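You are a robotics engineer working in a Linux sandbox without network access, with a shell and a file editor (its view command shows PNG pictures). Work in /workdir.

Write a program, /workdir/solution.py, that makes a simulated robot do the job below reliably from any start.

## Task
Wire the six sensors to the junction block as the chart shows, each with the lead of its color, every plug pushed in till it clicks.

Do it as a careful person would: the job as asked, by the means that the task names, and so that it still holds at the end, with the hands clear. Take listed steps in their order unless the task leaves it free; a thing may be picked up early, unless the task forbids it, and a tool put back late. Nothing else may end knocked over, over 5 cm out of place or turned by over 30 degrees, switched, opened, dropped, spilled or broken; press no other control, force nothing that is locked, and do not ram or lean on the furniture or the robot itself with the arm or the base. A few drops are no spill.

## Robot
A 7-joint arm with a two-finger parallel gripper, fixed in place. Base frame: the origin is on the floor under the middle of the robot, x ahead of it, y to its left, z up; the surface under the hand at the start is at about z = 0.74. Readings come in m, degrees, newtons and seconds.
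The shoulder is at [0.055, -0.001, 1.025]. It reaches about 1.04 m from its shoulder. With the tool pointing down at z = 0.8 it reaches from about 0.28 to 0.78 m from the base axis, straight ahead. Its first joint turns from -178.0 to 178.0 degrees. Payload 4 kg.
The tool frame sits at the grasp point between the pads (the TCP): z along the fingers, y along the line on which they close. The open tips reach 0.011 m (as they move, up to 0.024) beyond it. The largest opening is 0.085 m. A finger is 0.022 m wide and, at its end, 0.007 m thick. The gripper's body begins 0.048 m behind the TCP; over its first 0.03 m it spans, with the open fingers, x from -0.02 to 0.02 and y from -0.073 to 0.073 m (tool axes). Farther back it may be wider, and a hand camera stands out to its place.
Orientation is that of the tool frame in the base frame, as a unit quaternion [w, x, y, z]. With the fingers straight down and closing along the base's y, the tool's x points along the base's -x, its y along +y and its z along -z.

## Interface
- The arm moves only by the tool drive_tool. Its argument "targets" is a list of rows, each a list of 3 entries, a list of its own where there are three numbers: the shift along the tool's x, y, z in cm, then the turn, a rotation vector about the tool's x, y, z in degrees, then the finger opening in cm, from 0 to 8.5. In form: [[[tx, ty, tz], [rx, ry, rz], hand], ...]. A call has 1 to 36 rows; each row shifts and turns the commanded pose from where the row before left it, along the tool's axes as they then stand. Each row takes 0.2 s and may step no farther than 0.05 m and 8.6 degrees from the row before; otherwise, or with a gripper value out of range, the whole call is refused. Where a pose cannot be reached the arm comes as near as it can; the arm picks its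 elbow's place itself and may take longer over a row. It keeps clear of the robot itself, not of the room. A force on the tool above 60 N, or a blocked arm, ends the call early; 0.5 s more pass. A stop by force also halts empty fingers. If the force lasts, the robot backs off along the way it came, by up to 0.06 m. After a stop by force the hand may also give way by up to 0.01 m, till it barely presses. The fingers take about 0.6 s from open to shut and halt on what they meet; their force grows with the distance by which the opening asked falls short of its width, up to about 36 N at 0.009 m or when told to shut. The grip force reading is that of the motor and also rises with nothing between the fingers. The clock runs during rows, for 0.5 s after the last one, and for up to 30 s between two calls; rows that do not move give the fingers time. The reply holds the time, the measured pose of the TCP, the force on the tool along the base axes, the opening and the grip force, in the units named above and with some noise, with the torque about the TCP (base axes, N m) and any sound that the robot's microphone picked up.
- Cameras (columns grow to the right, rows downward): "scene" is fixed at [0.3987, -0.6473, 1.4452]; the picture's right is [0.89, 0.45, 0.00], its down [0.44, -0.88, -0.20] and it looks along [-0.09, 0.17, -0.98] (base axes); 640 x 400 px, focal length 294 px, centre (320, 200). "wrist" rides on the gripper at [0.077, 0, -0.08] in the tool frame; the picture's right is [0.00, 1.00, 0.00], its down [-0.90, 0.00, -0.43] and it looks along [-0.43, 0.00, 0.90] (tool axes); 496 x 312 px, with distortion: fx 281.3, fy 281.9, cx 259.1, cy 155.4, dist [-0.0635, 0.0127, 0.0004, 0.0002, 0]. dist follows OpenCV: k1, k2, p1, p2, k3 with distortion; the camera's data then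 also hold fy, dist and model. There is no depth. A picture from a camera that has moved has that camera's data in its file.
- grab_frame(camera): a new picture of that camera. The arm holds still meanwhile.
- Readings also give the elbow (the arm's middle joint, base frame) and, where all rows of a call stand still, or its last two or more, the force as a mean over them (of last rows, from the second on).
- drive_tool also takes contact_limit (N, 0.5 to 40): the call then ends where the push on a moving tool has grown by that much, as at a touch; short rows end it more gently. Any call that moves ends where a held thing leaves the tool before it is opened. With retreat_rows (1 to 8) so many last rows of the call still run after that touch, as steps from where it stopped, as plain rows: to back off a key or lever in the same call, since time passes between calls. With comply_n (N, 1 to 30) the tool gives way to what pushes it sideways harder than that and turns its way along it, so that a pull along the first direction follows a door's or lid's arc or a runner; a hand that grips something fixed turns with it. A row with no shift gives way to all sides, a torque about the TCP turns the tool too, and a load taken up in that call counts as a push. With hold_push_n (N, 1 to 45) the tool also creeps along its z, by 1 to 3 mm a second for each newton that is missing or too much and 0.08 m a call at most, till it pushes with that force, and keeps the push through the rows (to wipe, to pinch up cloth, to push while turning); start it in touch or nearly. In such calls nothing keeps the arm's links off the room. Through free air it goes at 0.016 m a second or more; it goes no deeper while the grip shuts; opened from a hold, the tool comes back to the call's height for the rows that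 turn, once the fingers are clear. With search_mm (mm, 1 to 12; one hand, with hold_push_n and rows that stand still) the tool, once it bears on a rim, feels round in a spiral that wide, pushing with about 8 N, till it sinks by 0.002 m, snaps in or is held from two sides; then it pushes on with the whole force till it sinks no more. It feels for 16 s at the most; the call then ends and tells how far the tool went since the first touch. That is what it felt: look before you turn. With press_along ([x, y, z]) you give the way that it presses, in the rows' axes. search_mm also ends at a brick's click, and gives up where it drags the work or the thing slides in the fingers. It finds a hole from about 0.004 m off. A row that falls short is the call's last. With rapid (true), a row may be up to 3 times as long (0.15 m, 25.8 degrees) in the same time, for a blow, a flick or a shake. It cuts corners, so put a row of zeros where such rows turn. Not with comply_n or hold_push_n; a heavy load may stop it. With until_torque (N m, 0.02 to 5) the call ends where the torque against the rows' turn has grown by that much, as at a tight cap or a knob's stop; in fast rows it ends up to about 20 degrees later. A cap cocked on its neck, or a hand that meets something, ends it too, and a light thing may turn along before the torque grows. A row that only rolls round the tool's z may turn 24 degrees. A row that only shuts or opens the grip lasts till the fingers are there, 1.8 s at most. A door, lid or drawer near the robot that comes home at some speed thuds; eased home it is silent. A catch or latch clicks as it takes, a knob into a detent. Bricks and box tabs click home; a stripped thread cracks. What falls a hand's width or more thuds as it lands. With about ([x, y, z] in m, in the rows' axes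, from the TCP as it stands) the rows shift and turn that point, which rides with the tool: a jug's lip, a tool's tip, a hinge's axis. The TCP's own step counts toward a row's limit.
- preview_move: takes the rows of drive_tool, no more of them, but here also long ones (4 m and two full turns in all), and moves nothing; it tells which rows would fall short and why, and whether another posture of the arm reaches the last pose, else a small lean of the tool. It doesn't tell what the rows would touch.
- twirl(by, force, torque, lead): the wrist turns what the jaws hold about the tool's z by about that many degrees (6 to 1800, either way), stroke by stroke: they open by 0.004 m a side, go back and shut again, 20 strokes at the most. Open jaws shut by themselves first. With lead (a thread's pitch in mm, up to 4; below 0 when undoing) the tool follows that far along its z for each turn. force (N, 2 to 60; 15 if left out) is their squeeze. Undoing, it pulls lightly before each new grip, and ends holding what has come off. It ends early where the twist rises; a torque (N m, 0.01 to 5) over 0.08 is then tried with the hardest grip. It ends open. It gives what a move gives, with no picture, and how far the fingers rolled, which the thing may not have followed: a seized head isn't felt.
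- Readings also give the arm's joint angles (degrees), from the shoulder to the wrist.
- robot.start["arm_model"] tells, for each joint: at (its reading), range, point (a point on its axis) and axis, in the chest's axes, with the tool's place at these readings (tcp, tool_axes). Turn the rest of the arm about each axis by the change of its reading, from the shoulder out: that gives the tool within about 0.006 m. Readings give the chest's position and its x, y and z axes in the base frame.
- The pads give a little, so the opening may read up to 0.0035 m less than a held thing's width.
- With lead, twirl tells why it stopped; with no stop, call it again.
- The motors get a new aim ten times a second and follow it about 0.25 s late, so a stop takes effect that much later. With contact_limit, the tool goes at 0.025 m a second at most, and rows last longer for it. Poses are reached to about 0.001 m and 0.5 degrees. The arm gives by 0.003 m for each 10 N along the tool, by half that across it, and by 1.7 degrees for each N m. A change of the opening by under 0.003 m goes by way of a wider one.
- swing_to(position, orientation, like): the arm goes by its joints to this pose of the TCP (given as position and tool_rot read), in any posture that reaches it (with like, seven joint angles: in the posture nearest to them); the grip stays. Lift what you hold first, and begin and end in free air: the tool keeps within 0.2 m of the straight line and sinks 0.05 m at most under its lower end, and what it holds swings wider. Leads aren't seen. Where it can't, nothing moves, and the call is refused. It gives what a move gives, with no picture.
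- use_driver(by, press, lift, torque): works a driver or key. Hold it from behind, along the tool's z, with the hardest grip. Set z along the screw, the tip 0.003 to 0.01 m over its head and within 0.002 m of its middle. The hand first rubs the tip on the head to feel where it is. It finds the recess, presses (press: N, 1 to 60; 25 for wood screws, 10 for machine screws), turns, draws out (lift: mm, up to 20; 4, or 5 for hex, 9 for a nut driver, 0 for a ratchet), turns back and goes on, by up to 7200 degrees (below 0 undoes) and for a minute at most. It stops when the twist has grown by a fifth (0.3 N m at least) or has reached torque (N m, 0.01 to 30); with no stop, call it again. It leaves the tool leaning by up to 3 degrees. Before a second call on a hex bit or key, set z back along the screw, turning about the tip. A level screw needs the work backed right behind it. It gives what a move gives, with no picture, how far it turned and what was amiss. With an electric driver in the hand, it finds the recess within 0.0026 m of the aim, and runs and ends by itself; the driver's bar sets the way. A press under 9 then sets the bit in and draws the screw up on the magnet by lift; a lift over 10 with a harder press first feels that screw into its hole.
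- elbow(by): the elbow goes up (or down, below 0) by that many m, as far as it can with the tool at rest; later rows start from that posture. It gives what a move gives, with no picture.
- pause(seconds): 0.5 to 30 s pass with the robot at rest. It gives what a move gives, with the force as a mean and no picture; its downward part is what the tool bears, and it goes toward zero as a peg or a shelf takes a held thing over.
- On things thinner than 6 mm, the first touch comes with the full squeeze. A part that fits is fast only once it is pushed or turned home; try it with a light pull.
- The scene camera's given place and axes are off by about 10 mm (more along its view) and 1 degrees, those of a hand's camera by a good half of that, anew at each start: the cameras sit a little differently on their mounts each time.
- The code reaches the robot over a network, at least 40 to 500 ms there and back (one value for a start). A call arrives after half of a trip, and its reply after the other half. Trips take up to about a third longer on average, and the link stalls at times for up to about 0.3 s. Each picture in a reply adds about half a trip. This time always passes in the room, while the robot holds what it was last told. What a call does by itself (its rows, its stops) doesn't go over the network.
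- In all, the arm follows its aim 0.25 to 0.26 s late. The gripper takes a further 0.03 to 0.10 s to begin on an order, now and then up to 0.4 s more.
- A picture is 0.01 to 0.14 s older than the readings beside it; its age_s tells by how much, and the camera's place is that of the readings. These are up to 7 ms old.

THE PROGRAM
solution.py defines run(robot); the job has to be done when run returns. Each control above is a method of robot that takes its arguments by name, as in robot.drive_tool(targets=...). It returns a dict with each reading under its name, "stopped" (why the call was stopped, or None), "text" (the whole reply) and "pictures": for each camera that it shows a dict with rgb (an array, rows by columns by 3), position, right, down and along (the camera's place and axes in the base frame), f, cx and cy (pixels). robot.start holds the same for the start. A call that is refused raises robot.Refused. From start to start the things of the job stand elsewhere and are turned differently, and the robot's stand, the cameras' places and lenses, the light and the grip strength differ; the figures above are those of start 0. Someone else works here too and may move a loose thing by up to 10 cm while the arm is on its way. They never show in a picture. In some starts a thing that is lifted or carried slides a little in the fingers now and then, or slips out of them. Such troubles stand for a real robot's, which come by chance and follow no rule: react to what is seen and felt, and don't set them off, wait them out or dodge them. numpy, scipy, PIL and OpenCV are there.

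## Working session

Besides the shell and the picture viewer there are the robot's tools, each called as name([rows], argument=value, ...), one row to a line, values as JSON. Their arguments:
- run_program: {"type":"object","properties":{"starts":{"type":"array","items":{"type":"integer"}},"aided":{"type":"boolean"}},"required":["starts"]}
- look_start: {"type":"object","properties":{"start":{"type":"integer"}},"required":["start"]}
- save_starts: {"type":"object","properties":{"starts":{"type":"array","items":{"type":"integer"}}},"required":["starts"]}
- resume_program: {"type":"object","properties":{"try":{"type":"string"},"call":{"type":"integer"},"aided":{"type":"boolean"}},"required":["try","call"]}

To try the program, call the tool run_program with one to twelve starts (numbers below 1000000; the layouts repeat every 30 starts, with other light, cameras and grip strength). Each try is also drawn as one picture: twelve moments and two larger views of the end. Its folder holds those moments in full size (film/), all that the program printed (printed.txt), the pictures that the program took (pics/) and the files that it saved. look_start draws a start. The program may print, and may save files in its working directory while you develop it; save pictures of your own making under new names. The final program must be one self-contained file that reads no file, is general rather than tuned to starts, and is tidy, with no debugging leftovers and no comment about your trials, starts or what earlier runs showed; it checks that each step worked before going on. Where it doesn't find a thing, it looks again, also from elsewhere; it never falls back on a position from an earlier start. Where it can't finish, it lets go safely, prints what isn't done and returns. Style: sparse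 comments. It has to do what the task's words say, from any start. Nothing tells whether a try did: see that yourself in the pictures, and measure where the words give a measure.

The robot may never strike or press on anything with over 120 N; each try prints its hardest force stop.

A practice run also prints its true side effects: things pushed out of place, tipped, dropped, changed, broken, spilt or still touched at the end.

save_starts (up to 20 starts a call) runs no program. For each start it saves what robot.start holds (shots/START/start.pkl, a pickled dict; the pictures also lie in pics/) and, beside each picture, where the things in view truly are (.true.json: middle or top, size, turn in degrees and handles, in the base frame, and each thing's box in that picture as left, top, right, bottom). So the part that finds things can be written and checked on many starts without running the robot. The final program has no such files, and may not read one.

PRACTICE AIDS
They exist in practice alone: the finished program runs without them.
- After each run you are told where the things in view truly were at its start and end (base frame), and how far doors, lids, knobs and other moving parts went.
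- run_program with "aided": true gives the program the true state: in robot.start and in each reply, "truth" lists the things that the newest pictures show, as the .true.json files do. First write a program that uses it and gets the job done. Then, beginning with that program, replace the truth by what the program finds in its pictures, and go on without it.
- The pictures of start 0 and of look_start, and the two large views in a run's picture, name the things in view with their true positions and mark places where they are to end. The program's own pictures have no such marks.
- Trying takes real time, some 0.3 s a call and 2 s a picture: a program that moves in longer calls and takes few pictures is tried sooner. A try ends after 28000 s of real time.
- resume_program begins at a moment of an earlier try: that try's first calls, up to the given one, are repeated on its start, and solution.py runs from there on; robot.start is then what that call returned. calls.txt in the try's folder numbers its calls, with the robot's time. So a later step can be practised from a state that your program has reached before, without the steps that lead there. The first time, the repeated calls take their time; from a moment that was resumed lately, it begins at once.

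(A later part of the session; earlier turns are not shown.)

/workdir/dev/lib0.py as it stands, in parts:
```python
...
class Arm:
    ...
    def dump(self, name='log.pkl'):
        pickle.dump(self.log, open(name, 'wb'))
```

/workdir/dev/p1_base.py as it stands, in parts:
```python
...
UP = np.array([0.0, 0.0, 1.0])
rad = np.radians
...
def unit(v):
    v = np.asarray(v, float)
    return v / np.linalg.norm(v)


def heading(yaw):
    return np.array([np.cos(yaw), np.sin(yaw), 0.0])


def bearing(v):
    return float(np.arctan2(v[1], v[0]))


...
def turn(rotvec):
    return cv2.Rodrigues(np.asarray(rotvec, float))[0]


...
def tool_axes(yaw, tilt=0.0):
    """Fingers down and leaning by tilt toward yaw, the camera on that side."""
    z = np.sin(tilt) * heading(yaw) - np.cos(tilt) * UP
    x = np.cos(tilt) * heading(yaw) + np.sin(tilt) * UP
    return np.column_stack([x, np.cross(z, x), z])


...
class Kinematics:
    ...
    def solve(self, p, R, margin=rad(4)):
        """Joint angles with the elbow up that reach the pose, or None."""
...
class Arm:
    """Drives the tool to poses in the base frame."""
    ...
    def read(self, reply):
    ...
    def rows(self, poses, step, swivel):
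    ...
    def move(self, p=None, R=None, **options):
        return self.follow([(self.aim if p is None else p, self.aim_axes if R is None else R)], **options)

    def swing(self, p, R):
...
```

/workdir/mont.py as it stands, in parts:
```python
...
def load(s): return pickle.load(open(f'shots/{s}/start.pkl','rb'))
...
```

View /workdir/tmp/a.png

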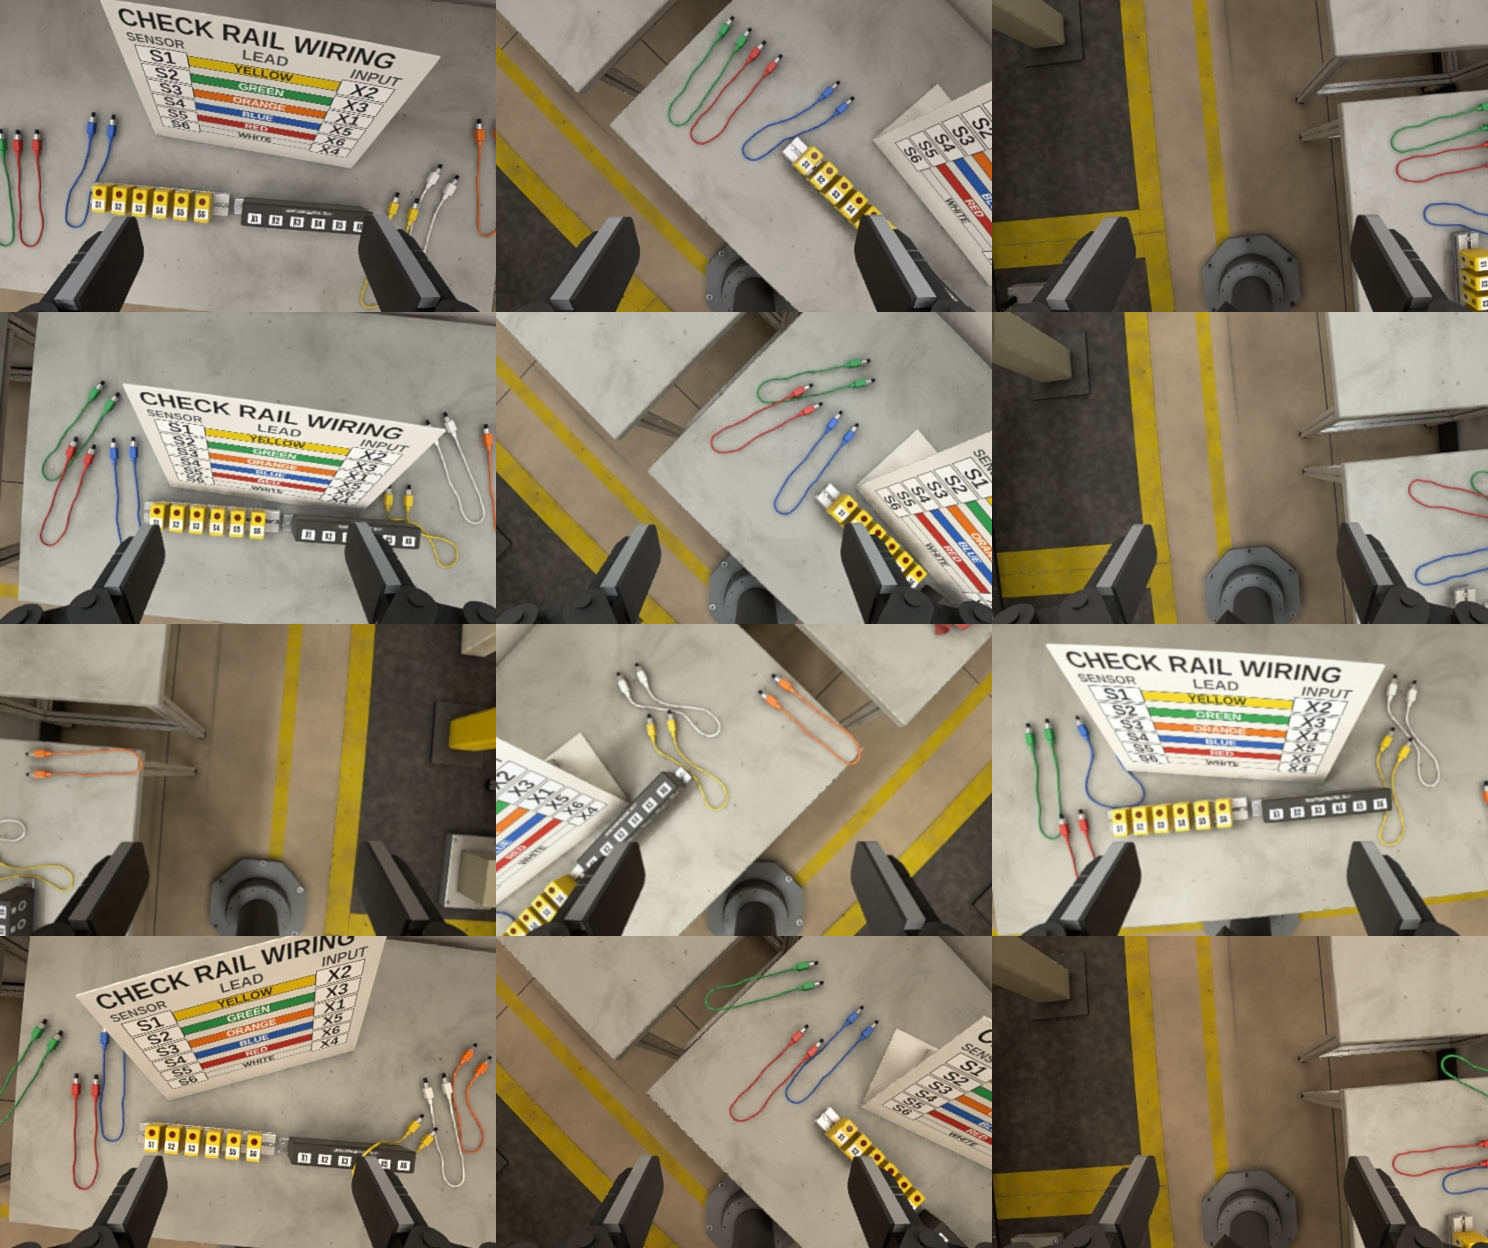

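```bash
cd /workdir; cat > dev/p2_view.py <<'E'


# ------------------------------------------------------------------ camera

class View:
    """A picture of the hand camera with its pose, set right by the mount's error."""

    def __init__(self, picture, mount=np.zeros(6), opening=0.085):
        self.rgb = np.asarray(picture["rgb"])
        self.opening = opening
        self.given_position = np.array(picture["position"], float)
        u, _, vt = np.linalg.svd(np.column_stack([picture["right"], picture["down"], picture["along"]]))
        self.given_axes = u @ vt
        self.focal = np.array([picture["f"], picture.get("fy", picture["f"])])
        self.centre = np.array([picture["cx"], picture["cy"]])
        self.dist = np.array(picture.get("dist", np.zeros(5)), float)
        self.correct(mount)

    def correct(self, mount):
        self.position = self.given_position + self.given_axes @ mount[:3]
        self.axes = self.given_axes @ turn(mount[3:6])

    def project(self, points):
        q = (np.asarray(points) - self.position) @ self.axes
        depth = np.maximum(q[..., 2], 1e-3)
        x, y = np.clip(q[..., 0] / depth, -1.6, 1.6), np.clip(q[..., 1] / depth, -1.6, 1.6)
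        k1, k2, p1, p2, k3 = self.dist
        r2 = x * x + y * y
        gain = 1 + r2 * (k1 + r2 * (k2 + r2 * k3))
        u = x * gain + 2 * p1 * x * y + p2 * (r2 + 2 * x * x)
        v = y * gain + p1 * (r2 + 2 * y * y) + 2 * p2 * x * y
        return np.stack([u, v], -1) * self.focal + self.centre

    def rays(self, pixels):
        K = np.array([[self.focal[0], 0, self.centre[0]], [0, self.focal[1], self.centre[1]], [0, 0, 1]])
        pixels = np.asarray(pixels, float)
        xy = cv2.undistortPoints(pixels.reshape(-1, 1, 2), K, self.dist).reshape(pixels.shape)
        return np.concatenate([xy, np.ones(xy.shape[:-1] + (1,))], -1) @ self.axes.T

    def on_level(self, pixels, z):
        rays = self.rays(pixels)
        return self.position + rays * (z - self.position[2]) / rays[..., 2:]

    def sample(self, image, points, border=0):
        uv = self.project(points).astype(np.float32)
        return cv2.remap(image, uv[..., 0], uv[..., 1], cv2.INTER_LINEAR, borderValue=(border,) * 3)


def grid(centre, across, along, size, step):
    """Points of a plane: columns go along `across`, rows along `along`."""
    a, b = ((np.arange(2 * n + 1) - n) * step for n in np.round(np.array(size) / step / 2).astype(int))
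    return centre + a[None, :, None] * across + b[:, None, None] * along


CAMERA_IN_TOOL = np.array([0.077, 0.0, -0.08])
CAMERA_LEAN = rad(25.4)


def pose_to_see(point, yaw, tilt, distance, above=rad(8)):
    """The tool pose that has the point a little above the middle of the picture."""
    R = tool_axes(yaw, tilt)
    lean = CAMERA_LEAN - above
    return point - R @ (CAMERA_IN_TOOL + distance * np.array([-np.sin(lean), 0, np.cos(lean)])), R
E
cat > dev/e3.py <<'E'
import pickle
def run(robot):
    a = Arm(robot)
    log=[]
    a.move(np.array([a.aim[0],a.aim[1],1.15]))
    yaw=rad(-45.5)
    X = np.array([0.33, -0.365, 0.785]); S = np.array([0.55, -0.15, 0.79])
    for dy,tilt,dist in ((0,25,.26),(90,0,.24),(150,-15,.2),(-90,0,.24),(-150,-15,.2)):
        for P in (X,S):
            p,R=pose_to_see(P,yaw+rad(dy),rad(tilt),dist)
            if dy==0: p=p+0.04*UP-0.03*heading(yaw)
            ok=a.swing(p+0.08*UP,R) and a.move(p,rest=2)
            print(ok,np.degrees(a.joints).round())
            if ok:
                r=robot.grab_frame(camera='wrist'); log.append((a.reply,r))
                a.move(p+0.08*UP)
    pickle.dump(log,open('log.pkl','wb'))
E
cat dev/p1_base.py dev/p2_view.py dev/e3.py > solution.py
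```

```text
(no output)
```

run_program(starts=[0])

```text
start 0: the program ran to its end; ended at 91 s after 41 calls; force stops 0; side effects: none; picture: runs/006_start0/film.png
truly, at the start (base frame, m): yellow lead middle [0.111, -0.444, 0.743]; yellow plug middle [0.2, -0.544, 0.747], turned -148.0 degrees; yellow plug middle [0.162, -0.568, 0.747], turned -148.0 degrees; green lead middle [0.76, 0.114, 0.743]; green plug middle [0.882, 0.057, 0.747], turned -125.0 degrees; green plug middle [0.856, 0.02, 0.747], turned -125.0 degrees; orange lead middle [0.079, -0.726, 0.743]; orange plug middle [0.196, -0.791, 0.747], turned -128.0 degrees; orange plug middle [0.168, -0.826, 0.747], turned -128.0 degrees; blue lead middle [0.661, -0.066, 0.743]; blue plug middle [0.747, -0.162, 0.747], turned -138.0 degrees; blue plug middle [0.714, -0.192, 0.747], turned -138.0 degrees; red lead middle [0.714, 0.06, 0.743]; red plug middle [0.83, -0.008, 0.747], turned -130.0 degrees; red plug middle [0.801, -0.043, 0.747], turned -130.0 degrees; white lead middle [0.109, -0.542, 0.743]
truly, at the end (base frame, m): yellow lead middle [0.111, -0.444, 0.743]; yellow plug middle [0.2, -0.544, 0.747], turned -148.0 degrees; yellow plug middle [0.162, -0.568, 0.747], turned -148.0 degrees; green lead middle [0.76, 0.114, 0.743]; green plug middle [0.882, 0.057, 0.747], turned -125.0 degrees; green plug middle [0.856, 0.02, 0.747], turned -125.0 degrees; orange lead middle [0.079, -0.726, 0.743]; orange plug middle [0.196, -0.791, 0.747], turned -128.0 degrees; orange plug middle [0.168, -0.826, 0.747], turned -128.0 degrees; blue lead middle [0.661, -0.066, 0.743]; blue plug middle [0.747, -0.162, 0.747], turned -138.0 degrees; blue plug middle [0.714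, -0.192, 0.747], turned -138.0 degrees; red lead middle [0.714, 0.06, 0.743]; red plug middle [0.83, -0.008, 0.747], turned -130.0 degrees; red plug middle [0.801, -0.043, 0.747], turned -130.0 degrees; white lead middle [0.109, -0.542, 0.743]
True [-60.  -3.   2. 130. -14.  30.  27.]
True [ 14.   9.  13. 115.  25.  41. -64.]
True [-55.  26.  -0.  95.   0.  60.  99.]
True [-18.  32.  -1.  82.   1.  65.  62.]
True [-46.  20.   3. 115.  11.  32. 145.]
True [ -4.  31.   6.  95.  15.  49. 104.]
True [-52.  25.   2.  96.  -1.  59. -81.]
True [ -17.   33.   -0.   81.    0.   66. -119.]
True [ -66.   23.   -5.  112.  -15.   36. -122.]
True [-38.  29. -29. 104.  23.  37. 161.]
```

```bash
cd /workdir; python3 - <<'E'
import pickle,numpy as np,cv2
L=pickle.load(open(f'runs/006_start0/log.pkl','rb'))
ims=[r['pictures']['wrist']['rgb'] for _,r in L]
ims+= [ims[0]*0]*2
cv2.imwrite('tmp/a.png',np.vstack([np.hstack(ims[i:i+4]) for i in (0,4,8)])[...,::-1])
E
```

```text
(no output)
```

View /workdir/tmp/a.png

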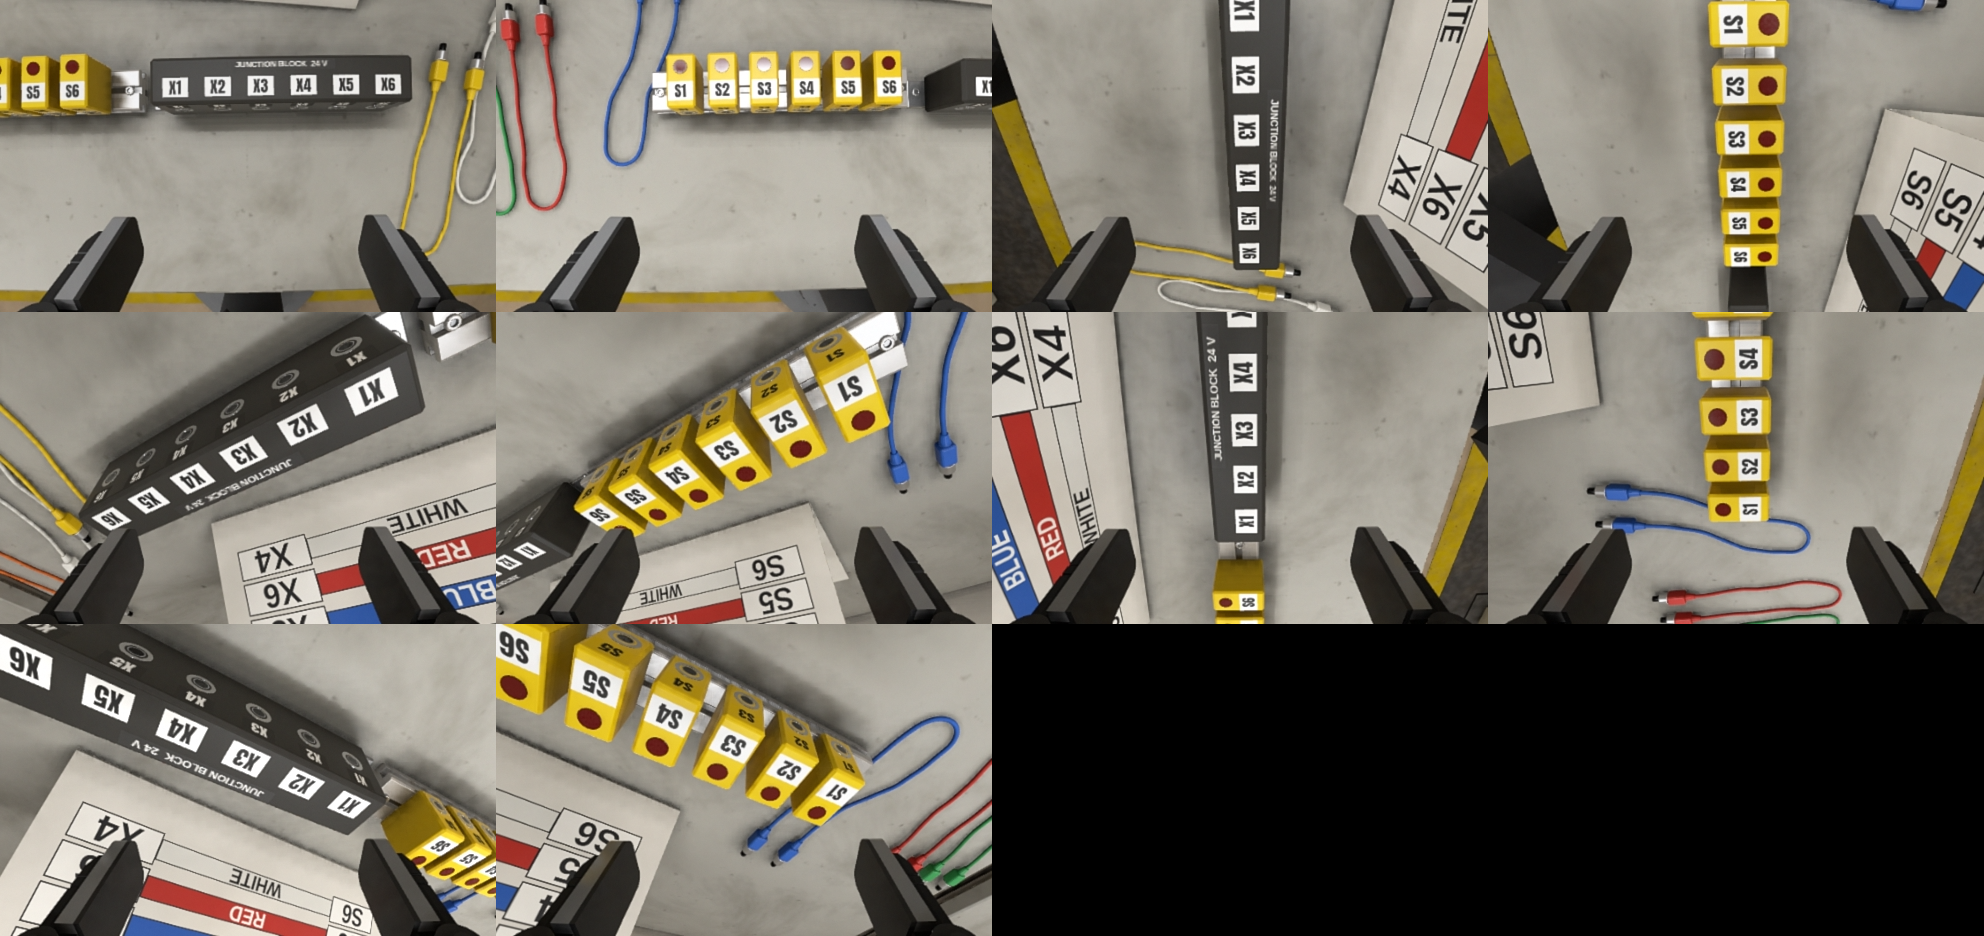

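```bash
cd /workdir; cat > dev/m1.py <<'E'
import pickle,sys
exec(open('dev/p1_base.py').read()+open('dev/p2_view.py').read())
L=pickle.load(open(f'runs/006_start0/log.pkl','rb'))
V=[View(r['pictures']['wrist']) for _,r in L]
L4=pickle.load(open(f'runs/004_start0/log.pkl','rb'))
V4=[View(r['pictures']['wrist']) for _,r in L4 if 'wrist' in r['pictures']]
V+=V4[:1]
# rough label positions from two views
def tri(obs):
    A=np.zeros((3,3));b=np.zeros(3)
    for v,uv in obs:
        d=unit(v.rays(np.array(uv,float)));M=np.eye(3)-np.outer(d,d);A+=M;b+=M@v.position
    return np.linalg.solve(A,b)
X1=tri([(V[0],(175,86)),(V[4],(371,390-312))]);X6=tri([(V[0],(388,84)),(V[4],(108,519-312))])
S1=tri([(V[1],(681-496,90)),(V[5],(848-496,385-312))]);S6=tri([(V[1],(889-496,86)),(V[5],(598-496,514-312))])
print(X1,X6,S1,S6)
P=np.vstack([np.linspace(S1,S6,6),np.linspace(X1,X6,6)])
mount=np.zeros(7)
f0=V[0].focal.copy()
for it in range(3):
    obs=[]
    for vi,v in enumerate(V):
        for k,p in enumerate(P):
            g=k//6; u=unit((P[6*g+5]-P[6*g])*[1,1,0]); d=np.cross(UP,u)
            uv=v.project(p)
            if not(20<uv[0]<476 and 20<uv[1]<225): continue
            G=grid(p,u,d,(0.04,0.034),0.00025)
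            im=v.sample(v.rgb,G).min(2).astype(float)
            hi=np.percentile(im[40:-40,40:-40],85); lo=np.percentile(im,15)
            m=im>(hi+lo)/2
            m=ndimage.binary_opening(ndimage.binary_fill_holes(m),np.ones((15,15)))
            lab,n=ndimage.label(m); c=lab[lab.shape[0]//2,lab.shape[1]//2]
            if c==0: continue
            m=lab==c; yy,xx=np.nonzero(m)
            w,h=np.sqrt(12*xx.var())*.25,np.sqrt(12*yy.var())*.25
            if it==2 and vi in (0,1): print(k,round(w,1),round(h,1),end=' | ')
            if not(20<w<28 and 15<h<23): continue
            q=G[0,0]+xx.mean()*.00025*u+yy.mean()*.00025*d
            obs.append((vi,k,v.project(q)))
    def res(x):
        for v in V: v.correct(x[:6]); v.focal=f0*(1+x[6])
        Q=x[7:].reshape(-1,3)
        return np.concatenate([V[vi].project(Q[k])-uv for vi,k,uv in obs])
    s=least_squares(res,np.r_[mount,P.ravel()],loss='soft_l1',f_scale=0.3,x_scale=0.001)
    r=res(s.x); mount=s.x[:7];P=s.x[7:].reshape(-1,3)
    print('\n',len(obs),np.median(abs(r)),r.std(),mount[:3]*1000,np.degrees(mount[3:6]),mount[6])
print(np.sqrt(np.diag(np.linalg.inv(s.jac.T@s.jac)))[:10]*0.15*1000)
print(P.round(4)); print(np.linalg.norm(np.diff(P,axis=0),axis=1).round(4))
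for v in V4: v.correct(mount[:6]); v.focal=f0*(1+mount[6])
pickle.dump((mount,P),open('tmp/cal0.pkl','wb'))
E
python3 dev/m1.py
```

```text
[ 0.38903904 -0.31099922  0.80176454] [ 0.24137945 -0.44872278  0.82060113] [ 0.59911747 -0.09889142  0.80255241] [ 0.45422492 -0.23763169  0.81916406]

 59 0.150483918713455 0.27609091981485967 [3.45498004 0.98671909 4.49154638] [0.11792857 0.0909118  0.56351663] 0.008600757870906616

 60 0.11520811055567748 0.27490568609919097 [3.68664327 0.60206264 6.96558114] [0.08189695 0.04146852 0.55944601] 0.0024352307643941253
4 24.4 19.0 | 5 25.0 18.8 | 6 24.3 18.3 | 7 24.7 18.1 | 8 24.2 18.2 | 9 24.1 18.5 | 10 24.4 18.5 | 11 24.2 18.5 | 0 33.8 25.4 | 1 24.4 18.9 | 2 23.8 18.4 | 3 24.6 19.1 | 4 24.7 18.8 | 5 32.2 23.3 | 
 60 0.11491158686498437 0.26059612846878927 [3.66622675 0.61920737 6.82160601] [0.08319538 0.04715557 0.55874352] 0.002871253817395166
[0.08412136 0.18665583 0.30390657 0.56115765 0.3722787  0.37702122
 1.51306382 0.1185493  0.0966657  0.26409304]
[[ 0.5957 -0.1005  0.8108]
 [ 0.5674 -0.1289  0.8106]
 [ 0.5389 -0.1573  0.8106]
 [ 0.5105 -0.1856  0.8105]
 [ 0.4822 -0.2138  0.8107]
 [ 0.4549 -0.2418  0.8101]
 [ 0.3839 -0.3128  0.8101]
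 [ 0.3552 -0.3412  0.8104]
 [ 0.3268 -0.3695  0.8105]
 [ 0.2984 -0.3978  0.8105]
 [ 0.27   -0.426   0.8106]
 [ 0.242  -0.4537  0.8111]]
[0.0402 0.0401 0.0402 0.0399 0.0392 0.1004 0.0403 0.0401 0.0401 0.0401
 0.0394]
```

```bash
cd /workdir; cat > dev/m2.py <<'E'
import pickle,sys
exec(open('dev/p1_base.py').read()+open('dev/p2_view.py').read())
mount,P=pickle.load(open('tmp/cal0.pkl','rb'))
L=pickle.load(open(f'runs/006_start0/log.pkl','rb'))
V=[View(r['pictures']['wrist'],mount) for _,r in L]
L4=pickle.load(open(f'runs/004_start0/log.pkl','rb'))
V4=[View(r['pictures']['wrist'],mount) for _,r in L4 if 'wrist' in r['pictures']]
u=unit((P[10]-P[1])*[1,1,0]); d=np.cross(UP,u); print(np.degrees(bearing(d)))
def tri(obs):
    A=np.zeros((3,3));b=np.zeros(3)
    for v,uv in obs:
        dd=unit(v.rays(np.array(uv,float)));M=np.eye(3)-np.outer(dd,dd);A+=M;b+=M@v.position
    return np.linalg.solve(A,b)
r=tri([(V4[0],(505/2-.25,368/2-.25)),(V4[1],((1478-992)/2-.25,497/2-.25)),(V[4],(232,409-312))]); print('X3 ring',(r-P[8])@np.array([u,d,UP]).T)
r=tri([(V4[2],(426/2-.25,(1119-624)/2-.25)),(V4[3],((1376-992)/2-.25,(1121-624)/2-.25)),(V[5],(716-496,403-312))]); print('S3 ring',(r-P[2])@np.array([u,d,UP]).T)
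def ticks(im,step):
    h,w=im.shape[:2]
    for k in range(-40,41):
        x=int(w//2+k*0.01/step); y=int(h//2+k*0.01/step)
        cv2.line(im,(x,0),(x,12 if k else 30),(255,0,255),1); cv2.line(im,(0,y),(12 if k else 30,y),(255,0,255),1)
    return im
out=[]
for v,c in ((V[0],P[6:].mean(0)),(V[1],P[:6].mean(0))):
    out.append(ticks(v.sample(v.rgb,grid(c,u,-d,(0.36,0.08),0.00025)),0.00025))
for v,c in ((V4[1],P[8]),(V4[2],P[2]),(V[4],P[8]),(V[5],P[2])):
    out.append(ticks(v.sample(v.rgb,grid(c-0.013*d-0.035*UP,u,-UP,(0.36,0.08),0.00025)),0.00025))
cv2.imwrite('tmp/a.png',np.vstack(out)[...,::-1])
E
python3 dev/m2.py
```

```text
-45.027366641704845
X3 ring [-2.84743124e-07 -1.61015463e-02 -3.16813574e-02]
S3 ring [-0.00057316 -0.01783666 -0.03123654]
```

View /workdir/tmp/a.png

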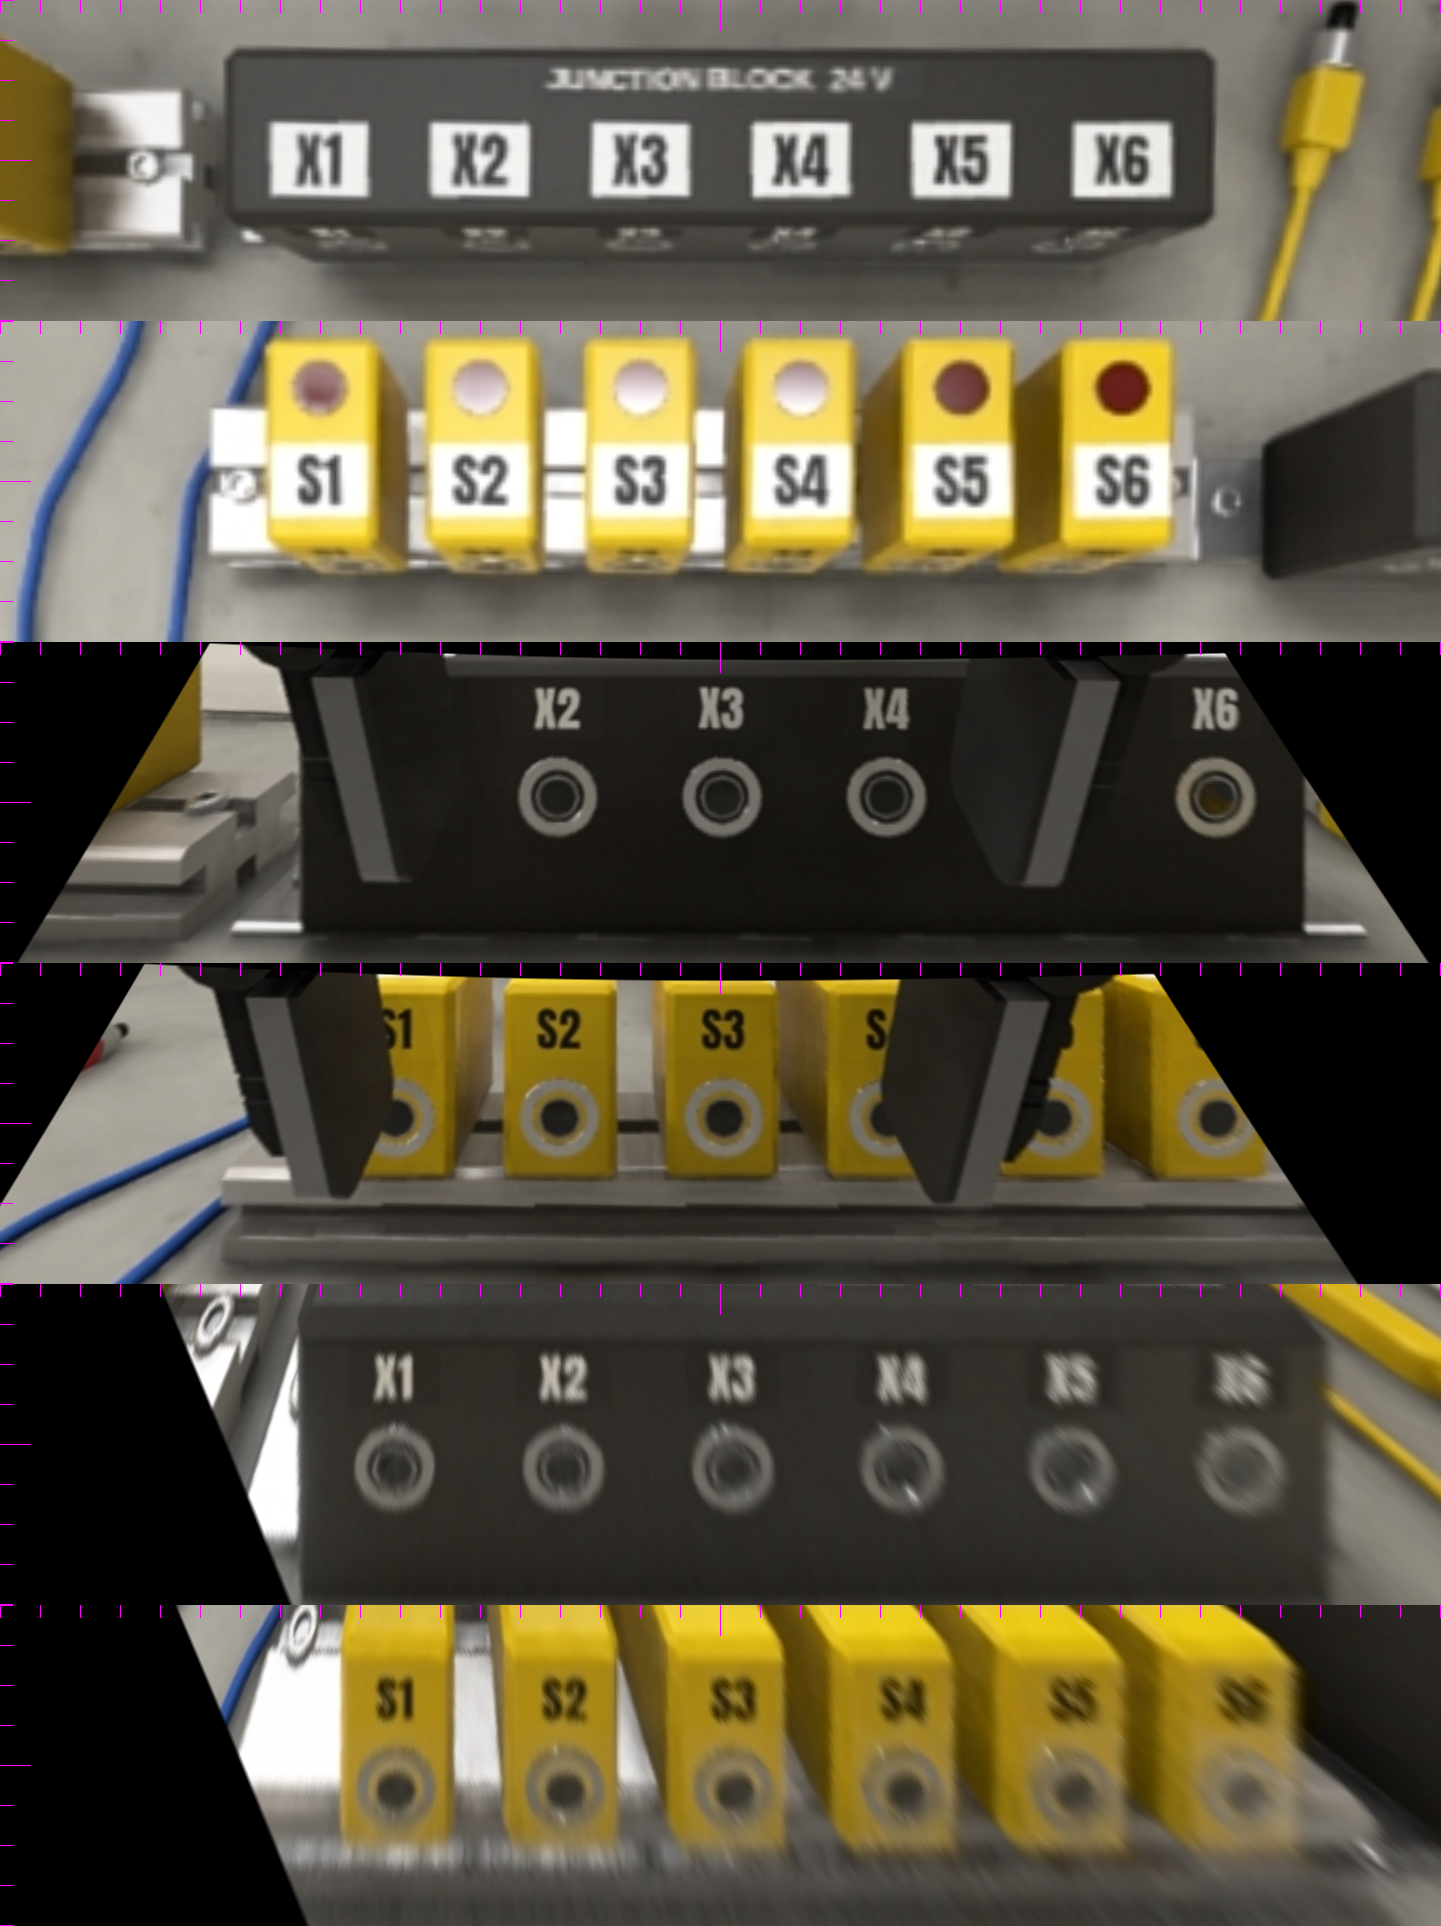

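```bash
cd /workdir; python3 - <<'E'
s=open('dev/p2_view.py').read()
s=s.replace('''    def sample(self, image, points, border=0):
        uv = self.project(points).astype(np.float32)
        return cv2.remap(image, uv[..., 0], uv[..., 1], cv2.INTER_LINEAR, borderValue=(border,) * 3)
''','''    def sample(self, image, points, border=0):
        uv = self.project(points).astype(np.float32)
        return cv2.remap(image, uv[..., 0], uv[..., 1], cv2.INTER_LINEAR, borderValue=(border,) * 3)

    def unhidden(self):
        """1 where the picture shows the room and not the fingers."""
        mask = np.ones(self.rgb.shape[:2], np.float32)
        tool = self.axes @ CAMERA_AXES.T
        for side in (-1, 1):
            corners = [(x, side * (self.opening / 2 + y), z) for x in (-0.017, 0.017)
                       for y, z in ((-0.007, 0.028 - 0.12 * self.opening), (0.015, 0.028 - 0.12 * self.opening),
                                    (-0.007, -0.06), (0.03, -0.015), (0.06, -0.06))]
            uv = self.project(self.position + (np.array(corners) - CAMERA_IN_TOOL) @ tool.T)
            cv2.fillConvexPoly(mask, cv2.convexHull(uv.astype(np.int32)), 0)
        return mask
''')
s=s.replace('''

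CAMERA_IN_TOOL = np.array([0.077, 0.0, -0.08])
CAMERA_LEAN = rad(25.4)
''','')
s=s.replace('''class View:''','''CAMERA_IN_TOOL = np.array([0.077, 0.0, -0.08])
CAMERA_LEAN = rad(25.4)
CAMERA_AXES = turn([0, -CAMERA_LEAN, 0]) @ turn([0, 0, np.pi / 2])


class View:''')
s+='''

def peak(score):
    """Column, row (to a fraction, from the middle) and height of the highest point."""
    i, j = np.unravel_index(np.argmax(score), score.shape)
    place = []
    for line, k in ((score[i], j), (score[:, j], i)):
        shift = 0.0
        if 0 < k < len(line) - 1:
            shift = 0.5 * (line[k + 1] - line[k - 1]) / max(2 * line[k] - line[k - 1] - line[k + 1], 1e-9)
        place.append(k + shift - (len(line) - 1) / 2)
    return place[0], place[1], float(score[i, j])


def correlate(channels, seen, patterns, mask, least=0.6):
    """Normalised correlation of a pattern with the seen part of a picture, at every place."""
    def total(image, kernel):
        return cv2.filter2D(image.astype(np.float32), -1, kernel.astype(np.float32), borderType=cv2.BORDER_CONSTANT)

    count = np.maximum(total(seen, mask), 1.0)
    both = spread = contrast = 0
    for image, pattern in zip(channels, patterns):
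        a, b = total(image * seen, mask), total(seen, pattern * mask)
        both = both + total(image * seen, pattern * mask) - a * b / count
        spread = spread + total(image * image * seen, mask) - a * a / count
        contrast = contrast + total(seen, pattern * pattern * mask) - b * b / count
    score = both / np.sqrt((np.maximum(spread, 0) + 1e-3 * count) * np.maximum(contrast, 1e-3))
    share = count / mask.sum()
    return np.where(share > least, score * share ** 0.25, -1.0)
'''
open('dev/p2_view.py','w').write(s)
E
cat > dev/p3_rail.py <<'E'


# -------------------------------------------------------- sensors and block

TABLE_Z = 0.74
LABEL_HEIGHT = 0.0705
LABEL_SIZE = (0.024, 0.018)
PITCH = 0.04
SOCKET_FROM_LABEL = (0.016, 0.032)   # in front, below
SENSORS, BLOCK = "S", "X"


class Row:
    """Six sockets side by side; yaw is the way a plug goes in."""

    def __init__(self, kind, centre, yaw):
        self.kind = kind
        self.set(np.array([*centre, yaw, PITCH, *SOCKET_FROM_LABEL]))

    def set(self, values):
        self.values = values
        self.centre, self.yaw = values[:3], values[3]
        self.inward = heading(self.yaw)
        self.along = np.cross(self.inward, UP)
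        self.labels = self.centre + np.outer(np.arange(6) - 2.5, self.along) * values[4]
        self.sockets = self.labels - values[5] * self.inward - values[6] * UP


def white_and_yellow(rgb):
    image = rgb.astype(np.float32) / 255
    return image.min(2), np.maximum(np.minimum(image[..., 0], image[..., 1]) - image[..., 2], 0)


def row_pattern(kind, step):
    fine = 4
    x, y, _ = np.moveaxis(grid(np.zeros(3), np.eye(3)[0], np.eye(3)[1], (0.26, 0.08), step), -1, 0)
    white, yellow, mask = np.zeros((3,) + x.shape)
    for dx, dy in (np.mgrid[:fine, :fine].reshape(2, -1).T - (fine - 1) / 2) * step / fine:
        side, back = abs((x + dx) % PITCH - PITCH / 2), y + dy
        label = (side < LABEL_SIZE[0] / 2) & (abs(back) < LABEL_SIZE[1] / 2) & (abs(x + dx) < 3 * PITCH)
        text = (side < 0.007) & (abs(back) < 0.006)
        if kind == SENSORS:
            top = (side < 0.0135) & (back > -0.016) & (back < 0.035) & (abs(x + dx) < 3 * PITCH)
            top &= np.hypot(side, back - 0.023) > 0.007
            yellow += 0.6 * (top & ~label)
        else:
            top = (abs(x + dx) < 0.122) & (back > -0.015) & (back < 0.027)
        white += 0.2 + label * np.where(text, 0.35, 0.7)
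        mask += top
    return (white / fine ** 2, yellow / fine ** 2), (mask > 0.7 * fine ** 2).astype(np.float32)


def match_row(view, kind, centre, yaws, size, step, least=0.8):
    """The row's best place in the picture, and how well it fits there."""
    patterns, mask = row_pattern(kind, step)
    channels, unhidden = white_and_yellow(view.rgb), view.unhidden()
    best = (-1.0, None)
    for yaw in yaws:
        inward = heading(yaw)
        along = np.cross(inward, UP)
        points = grid(centre, along, inward, size, step)
        seen = (view.sample(unhidden, points) > 0.99).astype(np.float32)
        a, b, score = peak(correlate([view.sample(c, points) for c in channels], seen, patterns, mask, least))
        if score > best[0]:
            best = (score, Row(kind, centre + step * (a * along + b * inward), yaw))
    return best


def spot(view, centre, across, along, pattern, reach, step=0.0004):
    """The pixel of a flat mark that lies near centre, or None."""
    if not view.sample(view.unhidden(), grid(centre, across, along, (0.028, 0.022), 0.002)).min() > 0.99:
        return None
    x, y, _ = np.moveaxis(grid(np.zeros(3), np.eye(3)[0], np.eye(3)[1], (0.03, 0.026), step), -1, 0)
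    shape, mask = pattern(x, y)
    shape = cv2.GaussianBlur(shape.astype(np.float32), (0, 0), 0.0005 / step)
    image = view.sample(white_and_yellow(view.rgb)[0], grid(centre, across, along, np.array([0.03, 0.026]) + 2 * reach, step))
    a, b, score = peak(np.nan_to_num(cv2.matchTemplate(image, shape, cv2.TM_CCOEFF_NORMED, mask=mask.astype(np.float32))))
    if score < 0.6 or max(abs(a), abs(b)) * step > reach - step:
        return None
    return view.project(centre + step * (a * across + b * along))


def label_pattern(x, y):
    outside = np.maximum(abs(x) - LABEL_SIZE[0] / 2, abs(y) - LABEL_SIZE[1] / 2)
    return np.clip(0.5 - outside / 0.0004, 0, 1), abs(outside) < 0.0016


def ring_pattern(x, y):
    outside = abs(np.hypot(x, y) - 0.0084) - 0.0014
    return np.clip(0.5 - outside / 0.0004, 0, 1), (np.hypot(x, y) > 0.0058) & (np.hypot(x, y) < 0.0122)


def survey(views, rows):
    """Fits both rows and the camera mount's error to the labels and socket rings in the views."""
    mount = np.zeros(6)
    start = np.concatenate([mount] + [row.values for row in rows])
    leeway = np.array([0.008] * 3 + [0.015] * 3 + [1, 1, 1, 1, 0.001, 0.001, 0.001] * 2)

    def apply(x):
        for view in views:
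            view.correct(x[:6])
        for row, values in zip(rows, x[6:].reshape(2, -1)):
            row.set(values)

    def misses(x, marks):
        apply(x)
        seen = [view.project((rows[r].sockets if ring else rows[r].labels)[k]) - uv for view, r, k, ring, uv in marks]
        return np.concatenate(seen + [0.2 * (x - start) / leeway])

    x = start
    for reach in (0.007, 0.004, 0.002):
        marks = []
        for view in views:
            for r, row in enumerate(rows):
                near = row
                if x is start:
                    score, near = match_row(view, row.kind, row.centre, row.yaw + rad(np.arange(-4, 5, 2)), (0.33, 0.15), 0.002)
                    if score < 0.5:
                        continue
                for k in range(6):
                    if np.linalg.norm(near.labels[k] - view.position) < 0.42:
                        marks.append((view, r, k, False, spot(view, near.labels[k], near.along, near.inward, label_pattern, reach)))
                    sight = row.sockets[k] - view.position
                    if x is not start and sight @ row.inward > 1.6 * (sight @ sight):
                        marks.append((view, r, k, True, spot(view, row.sockets[k], row.along, UP, ring_pattern, reach)))
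        marks = [mark for mark in marks if mark[4] is not None]
        if len(marks) < 16:
            return None
        x = least_squares(misses, x, args=(marks,), loss="cauchy", f_scale=0.5, x_scale=0.001).x
    errors = np.hypot(*misses(x, marks)[:2 * len(marks)].reshape(-1, 2).T)
    good = [mark for mark, error in zip(marks, errors) if error < 1.0]
    survey.debug = (len(marks), len(good), sum(m[3] for m in good), np.median(errors))
    if any(len({id(mark[0]) for mark in good if mark[1] == r}) < 3 for r in (0, 1)) or np.median(errors) > 0.6:
        return None
    return x[:6]
E
cat > dev/t1.py <<'E'
import pickle,sys,time
exec(''.join(open(f'dev/{n}.py').read() for n in ('p1_base','p2_view','p3_rail')))
np.set_printoptions(precision=4,suppress=True,linewidth=150)
for s in (0,1,4,8,11,15,19,21,22,25,26,28):
    L=pickle.load(open(f'runs/005_start{s}/log.pkl','rb'))
    t=time.time(); best={}; txt=''
    for _,r in L:
        v=View(r['pictures']['wrist']); c=v.on_level(v.centre,0.81)
        for kind in 'SX':
            sc,row=match_row(v,kind,c,bearing(c)+rad(np.arange(-60,61,4)),(1.0,0.9),0.003)
            txt+=f' {kind}{sc:.2f}'
            if sc>best.get(kind,(0,))[0]: best[kind]=(sc,row)
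    S,X=best['S'][1],best['X'][1]
    print(s,txt,np.degrees([S.yaw,X.yaw]).round(),(X.centre-S.centre)@np.array([S.along,S.inward]).T,'r',np.hypot(*X.sockets[:,:2].T).min().round(3),np.hypot(*S.sockets[:,:2].T).max().round(3),round(time.time()-t,1))
    if s==0: rows=[S,X]
L=pickle.load(open(f'runs/006_start0/log.pkl','rb'))
V=[View(r['pictures']['wrist']) for _,r in L]
L4=pickle.load(open(f'runs/004_start0/log.pkl','rb'))
V4=[View(r['pictures']['wrist']) for _,r in L4 if 'wrist' in r['pictures']]
import copy
for vs in (V,V+V4[:4],[V[i] for i in (0,1,4,5,8,9)]):
    rr=copy.deepcopy(rows);t=time.time()
    m=survey(vs,rr); print(m[:3]*1000,np.degrees(m[3:]),survey.debug,time.time()-t); print(rr[0].values,rr[1].values,rr[0].sockets[2],rr[1].sockets[2])
v=V[0]; cv2.imwrite('tmp/a.png',(v.rgb*(0.5+0.5*v.unhidden()[...,None]))[...,::-1])
E
python3 dev/t1.py
```

```text
0  S0.53 X0.73 S0.68 X0.51 S0.46 X0.52 [-44. -44.] [0.8222 0.2916] r 0.474 0.926 8.8
1  S0.69 X0.60 S0.68 X0.52 S0.49 X0.52 [-48. -44.] [-0.0032 -0.3738] r 0.475 0.856 8.9
4  S0.73 X0.56 S0.68 X0.50 S0.42 X0.51 [-44. -44.] [-0.0003 -0.    ] r 0.474 0.513 8.9
8  S0.69 X0.49 S0.89 X0.80 S0.71 X0.58 [-0. -0.] [0.297  0.0034] r 0.572 0.64 9.0
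11  S0.71 X0.54 S0.68 X0.49 S0.45 X0.51 [-44. -44.] [-0.0001  0.    ] r 0.477 0.516 9.3
15  S0.68 X0.70 S0.89 X0.66 S0.68 X0.51 [0. 0.] [0.3765 0.0019] r 0.567 0.541 9.2
19  S0.39 X0.47 S0.67 X0.51 S0.60 X0.80 [44. 44.] [-0.5698  0.315 ] r 0.534 0.883 9.4
21  S0.65 X0.52 S0.68 X0.52 S0.52 X0.56 [-44.  44.] [0.1212 0.2031] r 0.654 0.833 9.4
22  S0.72 X0.56 S0.68 X0.49 S0.42 X0.53 [-44. -44.] [-0.0003 -0.    ] r 0.477 0.519 9.7
25  S0.45 X0.54 S0.69 X0.51 S0.65 X0.74 [44. 44.] [-0.574   0.3154] r 0.529 0.88 9.6
26  S0.71 X0.56 S0.67 X0.50 S0.41 X0.53 [-44. -44.] [-0.0002 -0.    ] r 0.481 0.522 9.7
28  S0.90 X0.65 S0.69 X0.50 S0.46 X0.52 [-44. -44.] [-0.0004  0.    ] r 0.538 0.604 9.5Traceback (most recent call last):
  File "/workdir/dev/t1.py", line 23, in <module>
    m=survey(vs,rr); print(m[:3]*1000,np.degrees(m[3:]),survey.debug,time.time()-t); print(rr[0].values,rr[1].values,rr[0].sockets[2],rr[1].sockets[2])
                           ~^^^^
TypeError: 'NoneType' object is not subscriptable
```

```bash
cd /workdir; python3 - <<'E'
s=open('dev/p3_rail.py').read()
a=s.index('def row_pattern'); b=s.index('def spot')
s=s[:a]+'''def top_pattern(rows, step):
    """Whiteness, yellowness and outline of the tops of rows (kind, place along the rail)."""
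    fine = 3
    length = 2 * max(abs(place) for _, place in rows) + 0.26
    x, y, _ = np.moveaxis(grid(np.zeros(3), np.eye(3)[0], np.eye(3)[1], (length, 0.08), step), -1, 0)
    white, yellow, mask = np.zeros((3,) + x.shape)
    for dx, dy in (np.mgrid[:fine, :fine].reshape(2, -1).T - (fine - 1) / 2) * step / fine:
        for kind, place in rows:
            along, back = x + dx - place, y + dy
            side = abs(along % PITCH - PITCH / 2)
            label = (side < LABEL_SIZE[0] / 2) & (abs(back) < LABEL_SIZE[1] / 2) & (abs(along) < 3 * PITCH)
            text = (side < 0.007) & (abs(back) < 0.006)
            if kind == SENSORS:
                top = (side < 0.0135) & (back > -0.016) & (back < 0.035) & (abs(along) < 3 * PITCH)
                yellow += 0.6 * (top & ~label & (np.hypot(side, back - 0.023) > 0.0065))
            else:
                top = (abs(along) < 0.122) & (back > -0.015) & (back < 0.027)
            white += 0.2 * top + label * np.where(text, 0.35, 0.7)
            mask += top
    return (white / fine ** 2, yellow / fine ** 2), (mask > 0.7 * fine ** 2).astype(np.float32)


def match_tops(view, rows, centre, yaws, size, step):
    """How well the rows fit the picture at best, and the rows in that place."""
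    patterns, mask = top_pattern(rows, step)
    channels, unhidden = white_and_yellow(view.rgb), view.unhidden()
    best = (-1.0, None)
    for yaw in yaws:
        inward = heading(yaw)
        along = np.cross(inward, UP)
        points = grid(centre, along, inward, size, step)
        seen = (view.sample(unhidden, points) > 0.99).astype(np.float32)
        a, b, score = peak(correlate([view.sample(c, points) for c in channels], seen, patterns, mask, 0.7))
        if score > best[0]:
            best = (score, [Row(kind, centre + (step * a + place) * along + step * b * inward, yaw) for kind, place in rows])
    return best


def rail_in(view):
    centre = view.on_level(view.centre, TABLE_Z + LABEL_HEIGHT)
    yaws = bearing(centre) + rad(np.arange(-51, 52, 3))
    return match_tops(view, RAIL, centre, yaws, (1.0, 0.8), 0.004)


'''+s[b:]
s=s.replace('''SENSORS, BLOCK = "S", "X"
''','''SENSORS, BLOCK = "S", "X"
RAIL = ((SENSORS, -0.15), (BLOCK, 0.15))
''')
s=s.replace('''                    score, near = match_row(view, row.kind, row.centre, row.yaw + rad(np.arange(-4, 5, 2)), (0.33, 0.15), 0.002)
                    if score < 0.5:
                        continue
''','''                    yaws = row.yaw + rad(np.arange(-4, 5, 2))
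                    score, found = match_tops(view, [(row.kind, 0)], row.centre, yaws, (0.32, 0.14), 0.002)
                    if score < 0.65:
                        continue
                    near = found[0]
''')
open('dev/p3_rail.py','w').write(s)
t=open('dev/t1.py').read()
a=t.index("        v=View"); b=t.index("    print(s,txt")
t=t[:a]+'''        sc,rr=rail_in(View(r['pictures']['wrist'])); txt+=f' {sc:.2f}'
        if sc>best.get(0,(0,))[0]: best[0]=(sc,rr)
    S,X=best[0][1]
'''+t[b:]
open('dev/t1.py','w').write(t)
E
python3 dev/t1.py
```

```text
0  0.48 0.48 0.39 [-46. -46.] [0.3 0. ] r 0.479 0.626 3.1
1  0.50 0.51 0.34 [-45. -45.] [0.3 0. ] r 0.321 0.791 3.2
4  0.47 0.50 0.34 [-45. -45.] [ 0.3 -0. ] r 0.321 0.788 3.3
8  0.35 0.75 0.52 [-0. -0.] [0.3 0. ] r 0.57 0.642 3.5
11  0.36 0.51 0.34 [-45. -45.] [ 0.3 -0. ] r 0.32 0.788 3.7
15  0.33 0.79 0.53 [0. 0.] [0.3 0. ] r 0.543 0.542 3.4
19  0.38 0.43 0.77 [46. 46.] [0.3 0. ] r 0.533 0.558 3.3
21  0.33 0.52 0.36 [-45. -45.] [0.3 0. ] r 0.332 0.801 3.2
22  0.39 0.50 0.34 [-45. -45.] [0.3 0. ] r 0.328 0.797 3.3
25  0.39 0.42 0.63 [43. 43.] [ 0.3 -0. ] r 0.53 0.574 3.1
26  0.36 0.51 0.34 [-48. -48.] [ 0.3 -0. ] r 0.312 0.79 3.4
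28  0.74 0.53 0.31 [-43. -43.] [ 0.3 -0. ] r 0.533 0.602 3.4
[3.2266 0.87   7.6131] [0.1558 0.1846 0.5057] (58, 58, 9, np.float64(0.15661250186037196)) 4.054211139678955
[ 0.5248 -0.1715  0.8106 -0.7855  0.0401  0.0166  0.0322] [ 0.3127 -0.3837  0.8106 -0.7847  0.0401  0.0163  0.0325] [ 0.5272 -0.1456  0.7784] [ 0.3153 -0.358   0.7781]
[3.7921 0.1856 8.0583] [0.017  0.0192 0.6098] (50, 50, 16, np.float64(0.11921478646023387)) 5.261843681335449
[ 0.539  -0.1573  0.8102 -0.7883  0.0267  0.0165  0.0322] [ 0.341  -0.3553  0.8101 -0.7874  0.04    0.0163  0.0324] [ 0.5368 -0.1361  0.7781] [ 0.3438 -0.3297  0.7778]
[3.5394 0.2422 7.9816] [0.0166 0.1057 0.5011] (39, 39, 9, np.float64(0.11161379010457224)) 2.5404655933380127
[ 0.5249 -0.1714  0.8102 -0.7865  0.0401  0.0165  0.0321] [ 0.3127 -0.3836  0.8102 -0.7848  0.04    0.0162  0.0323] [ 0.5274 -0.1456  0.7781] [ 0.3154 -0.358   0.7779][ WARN:0@52.104] global loadsave.cpp:1063 imwrite_ Unsupported depth image for selected encoder is fallbacked to CV_8U.
```

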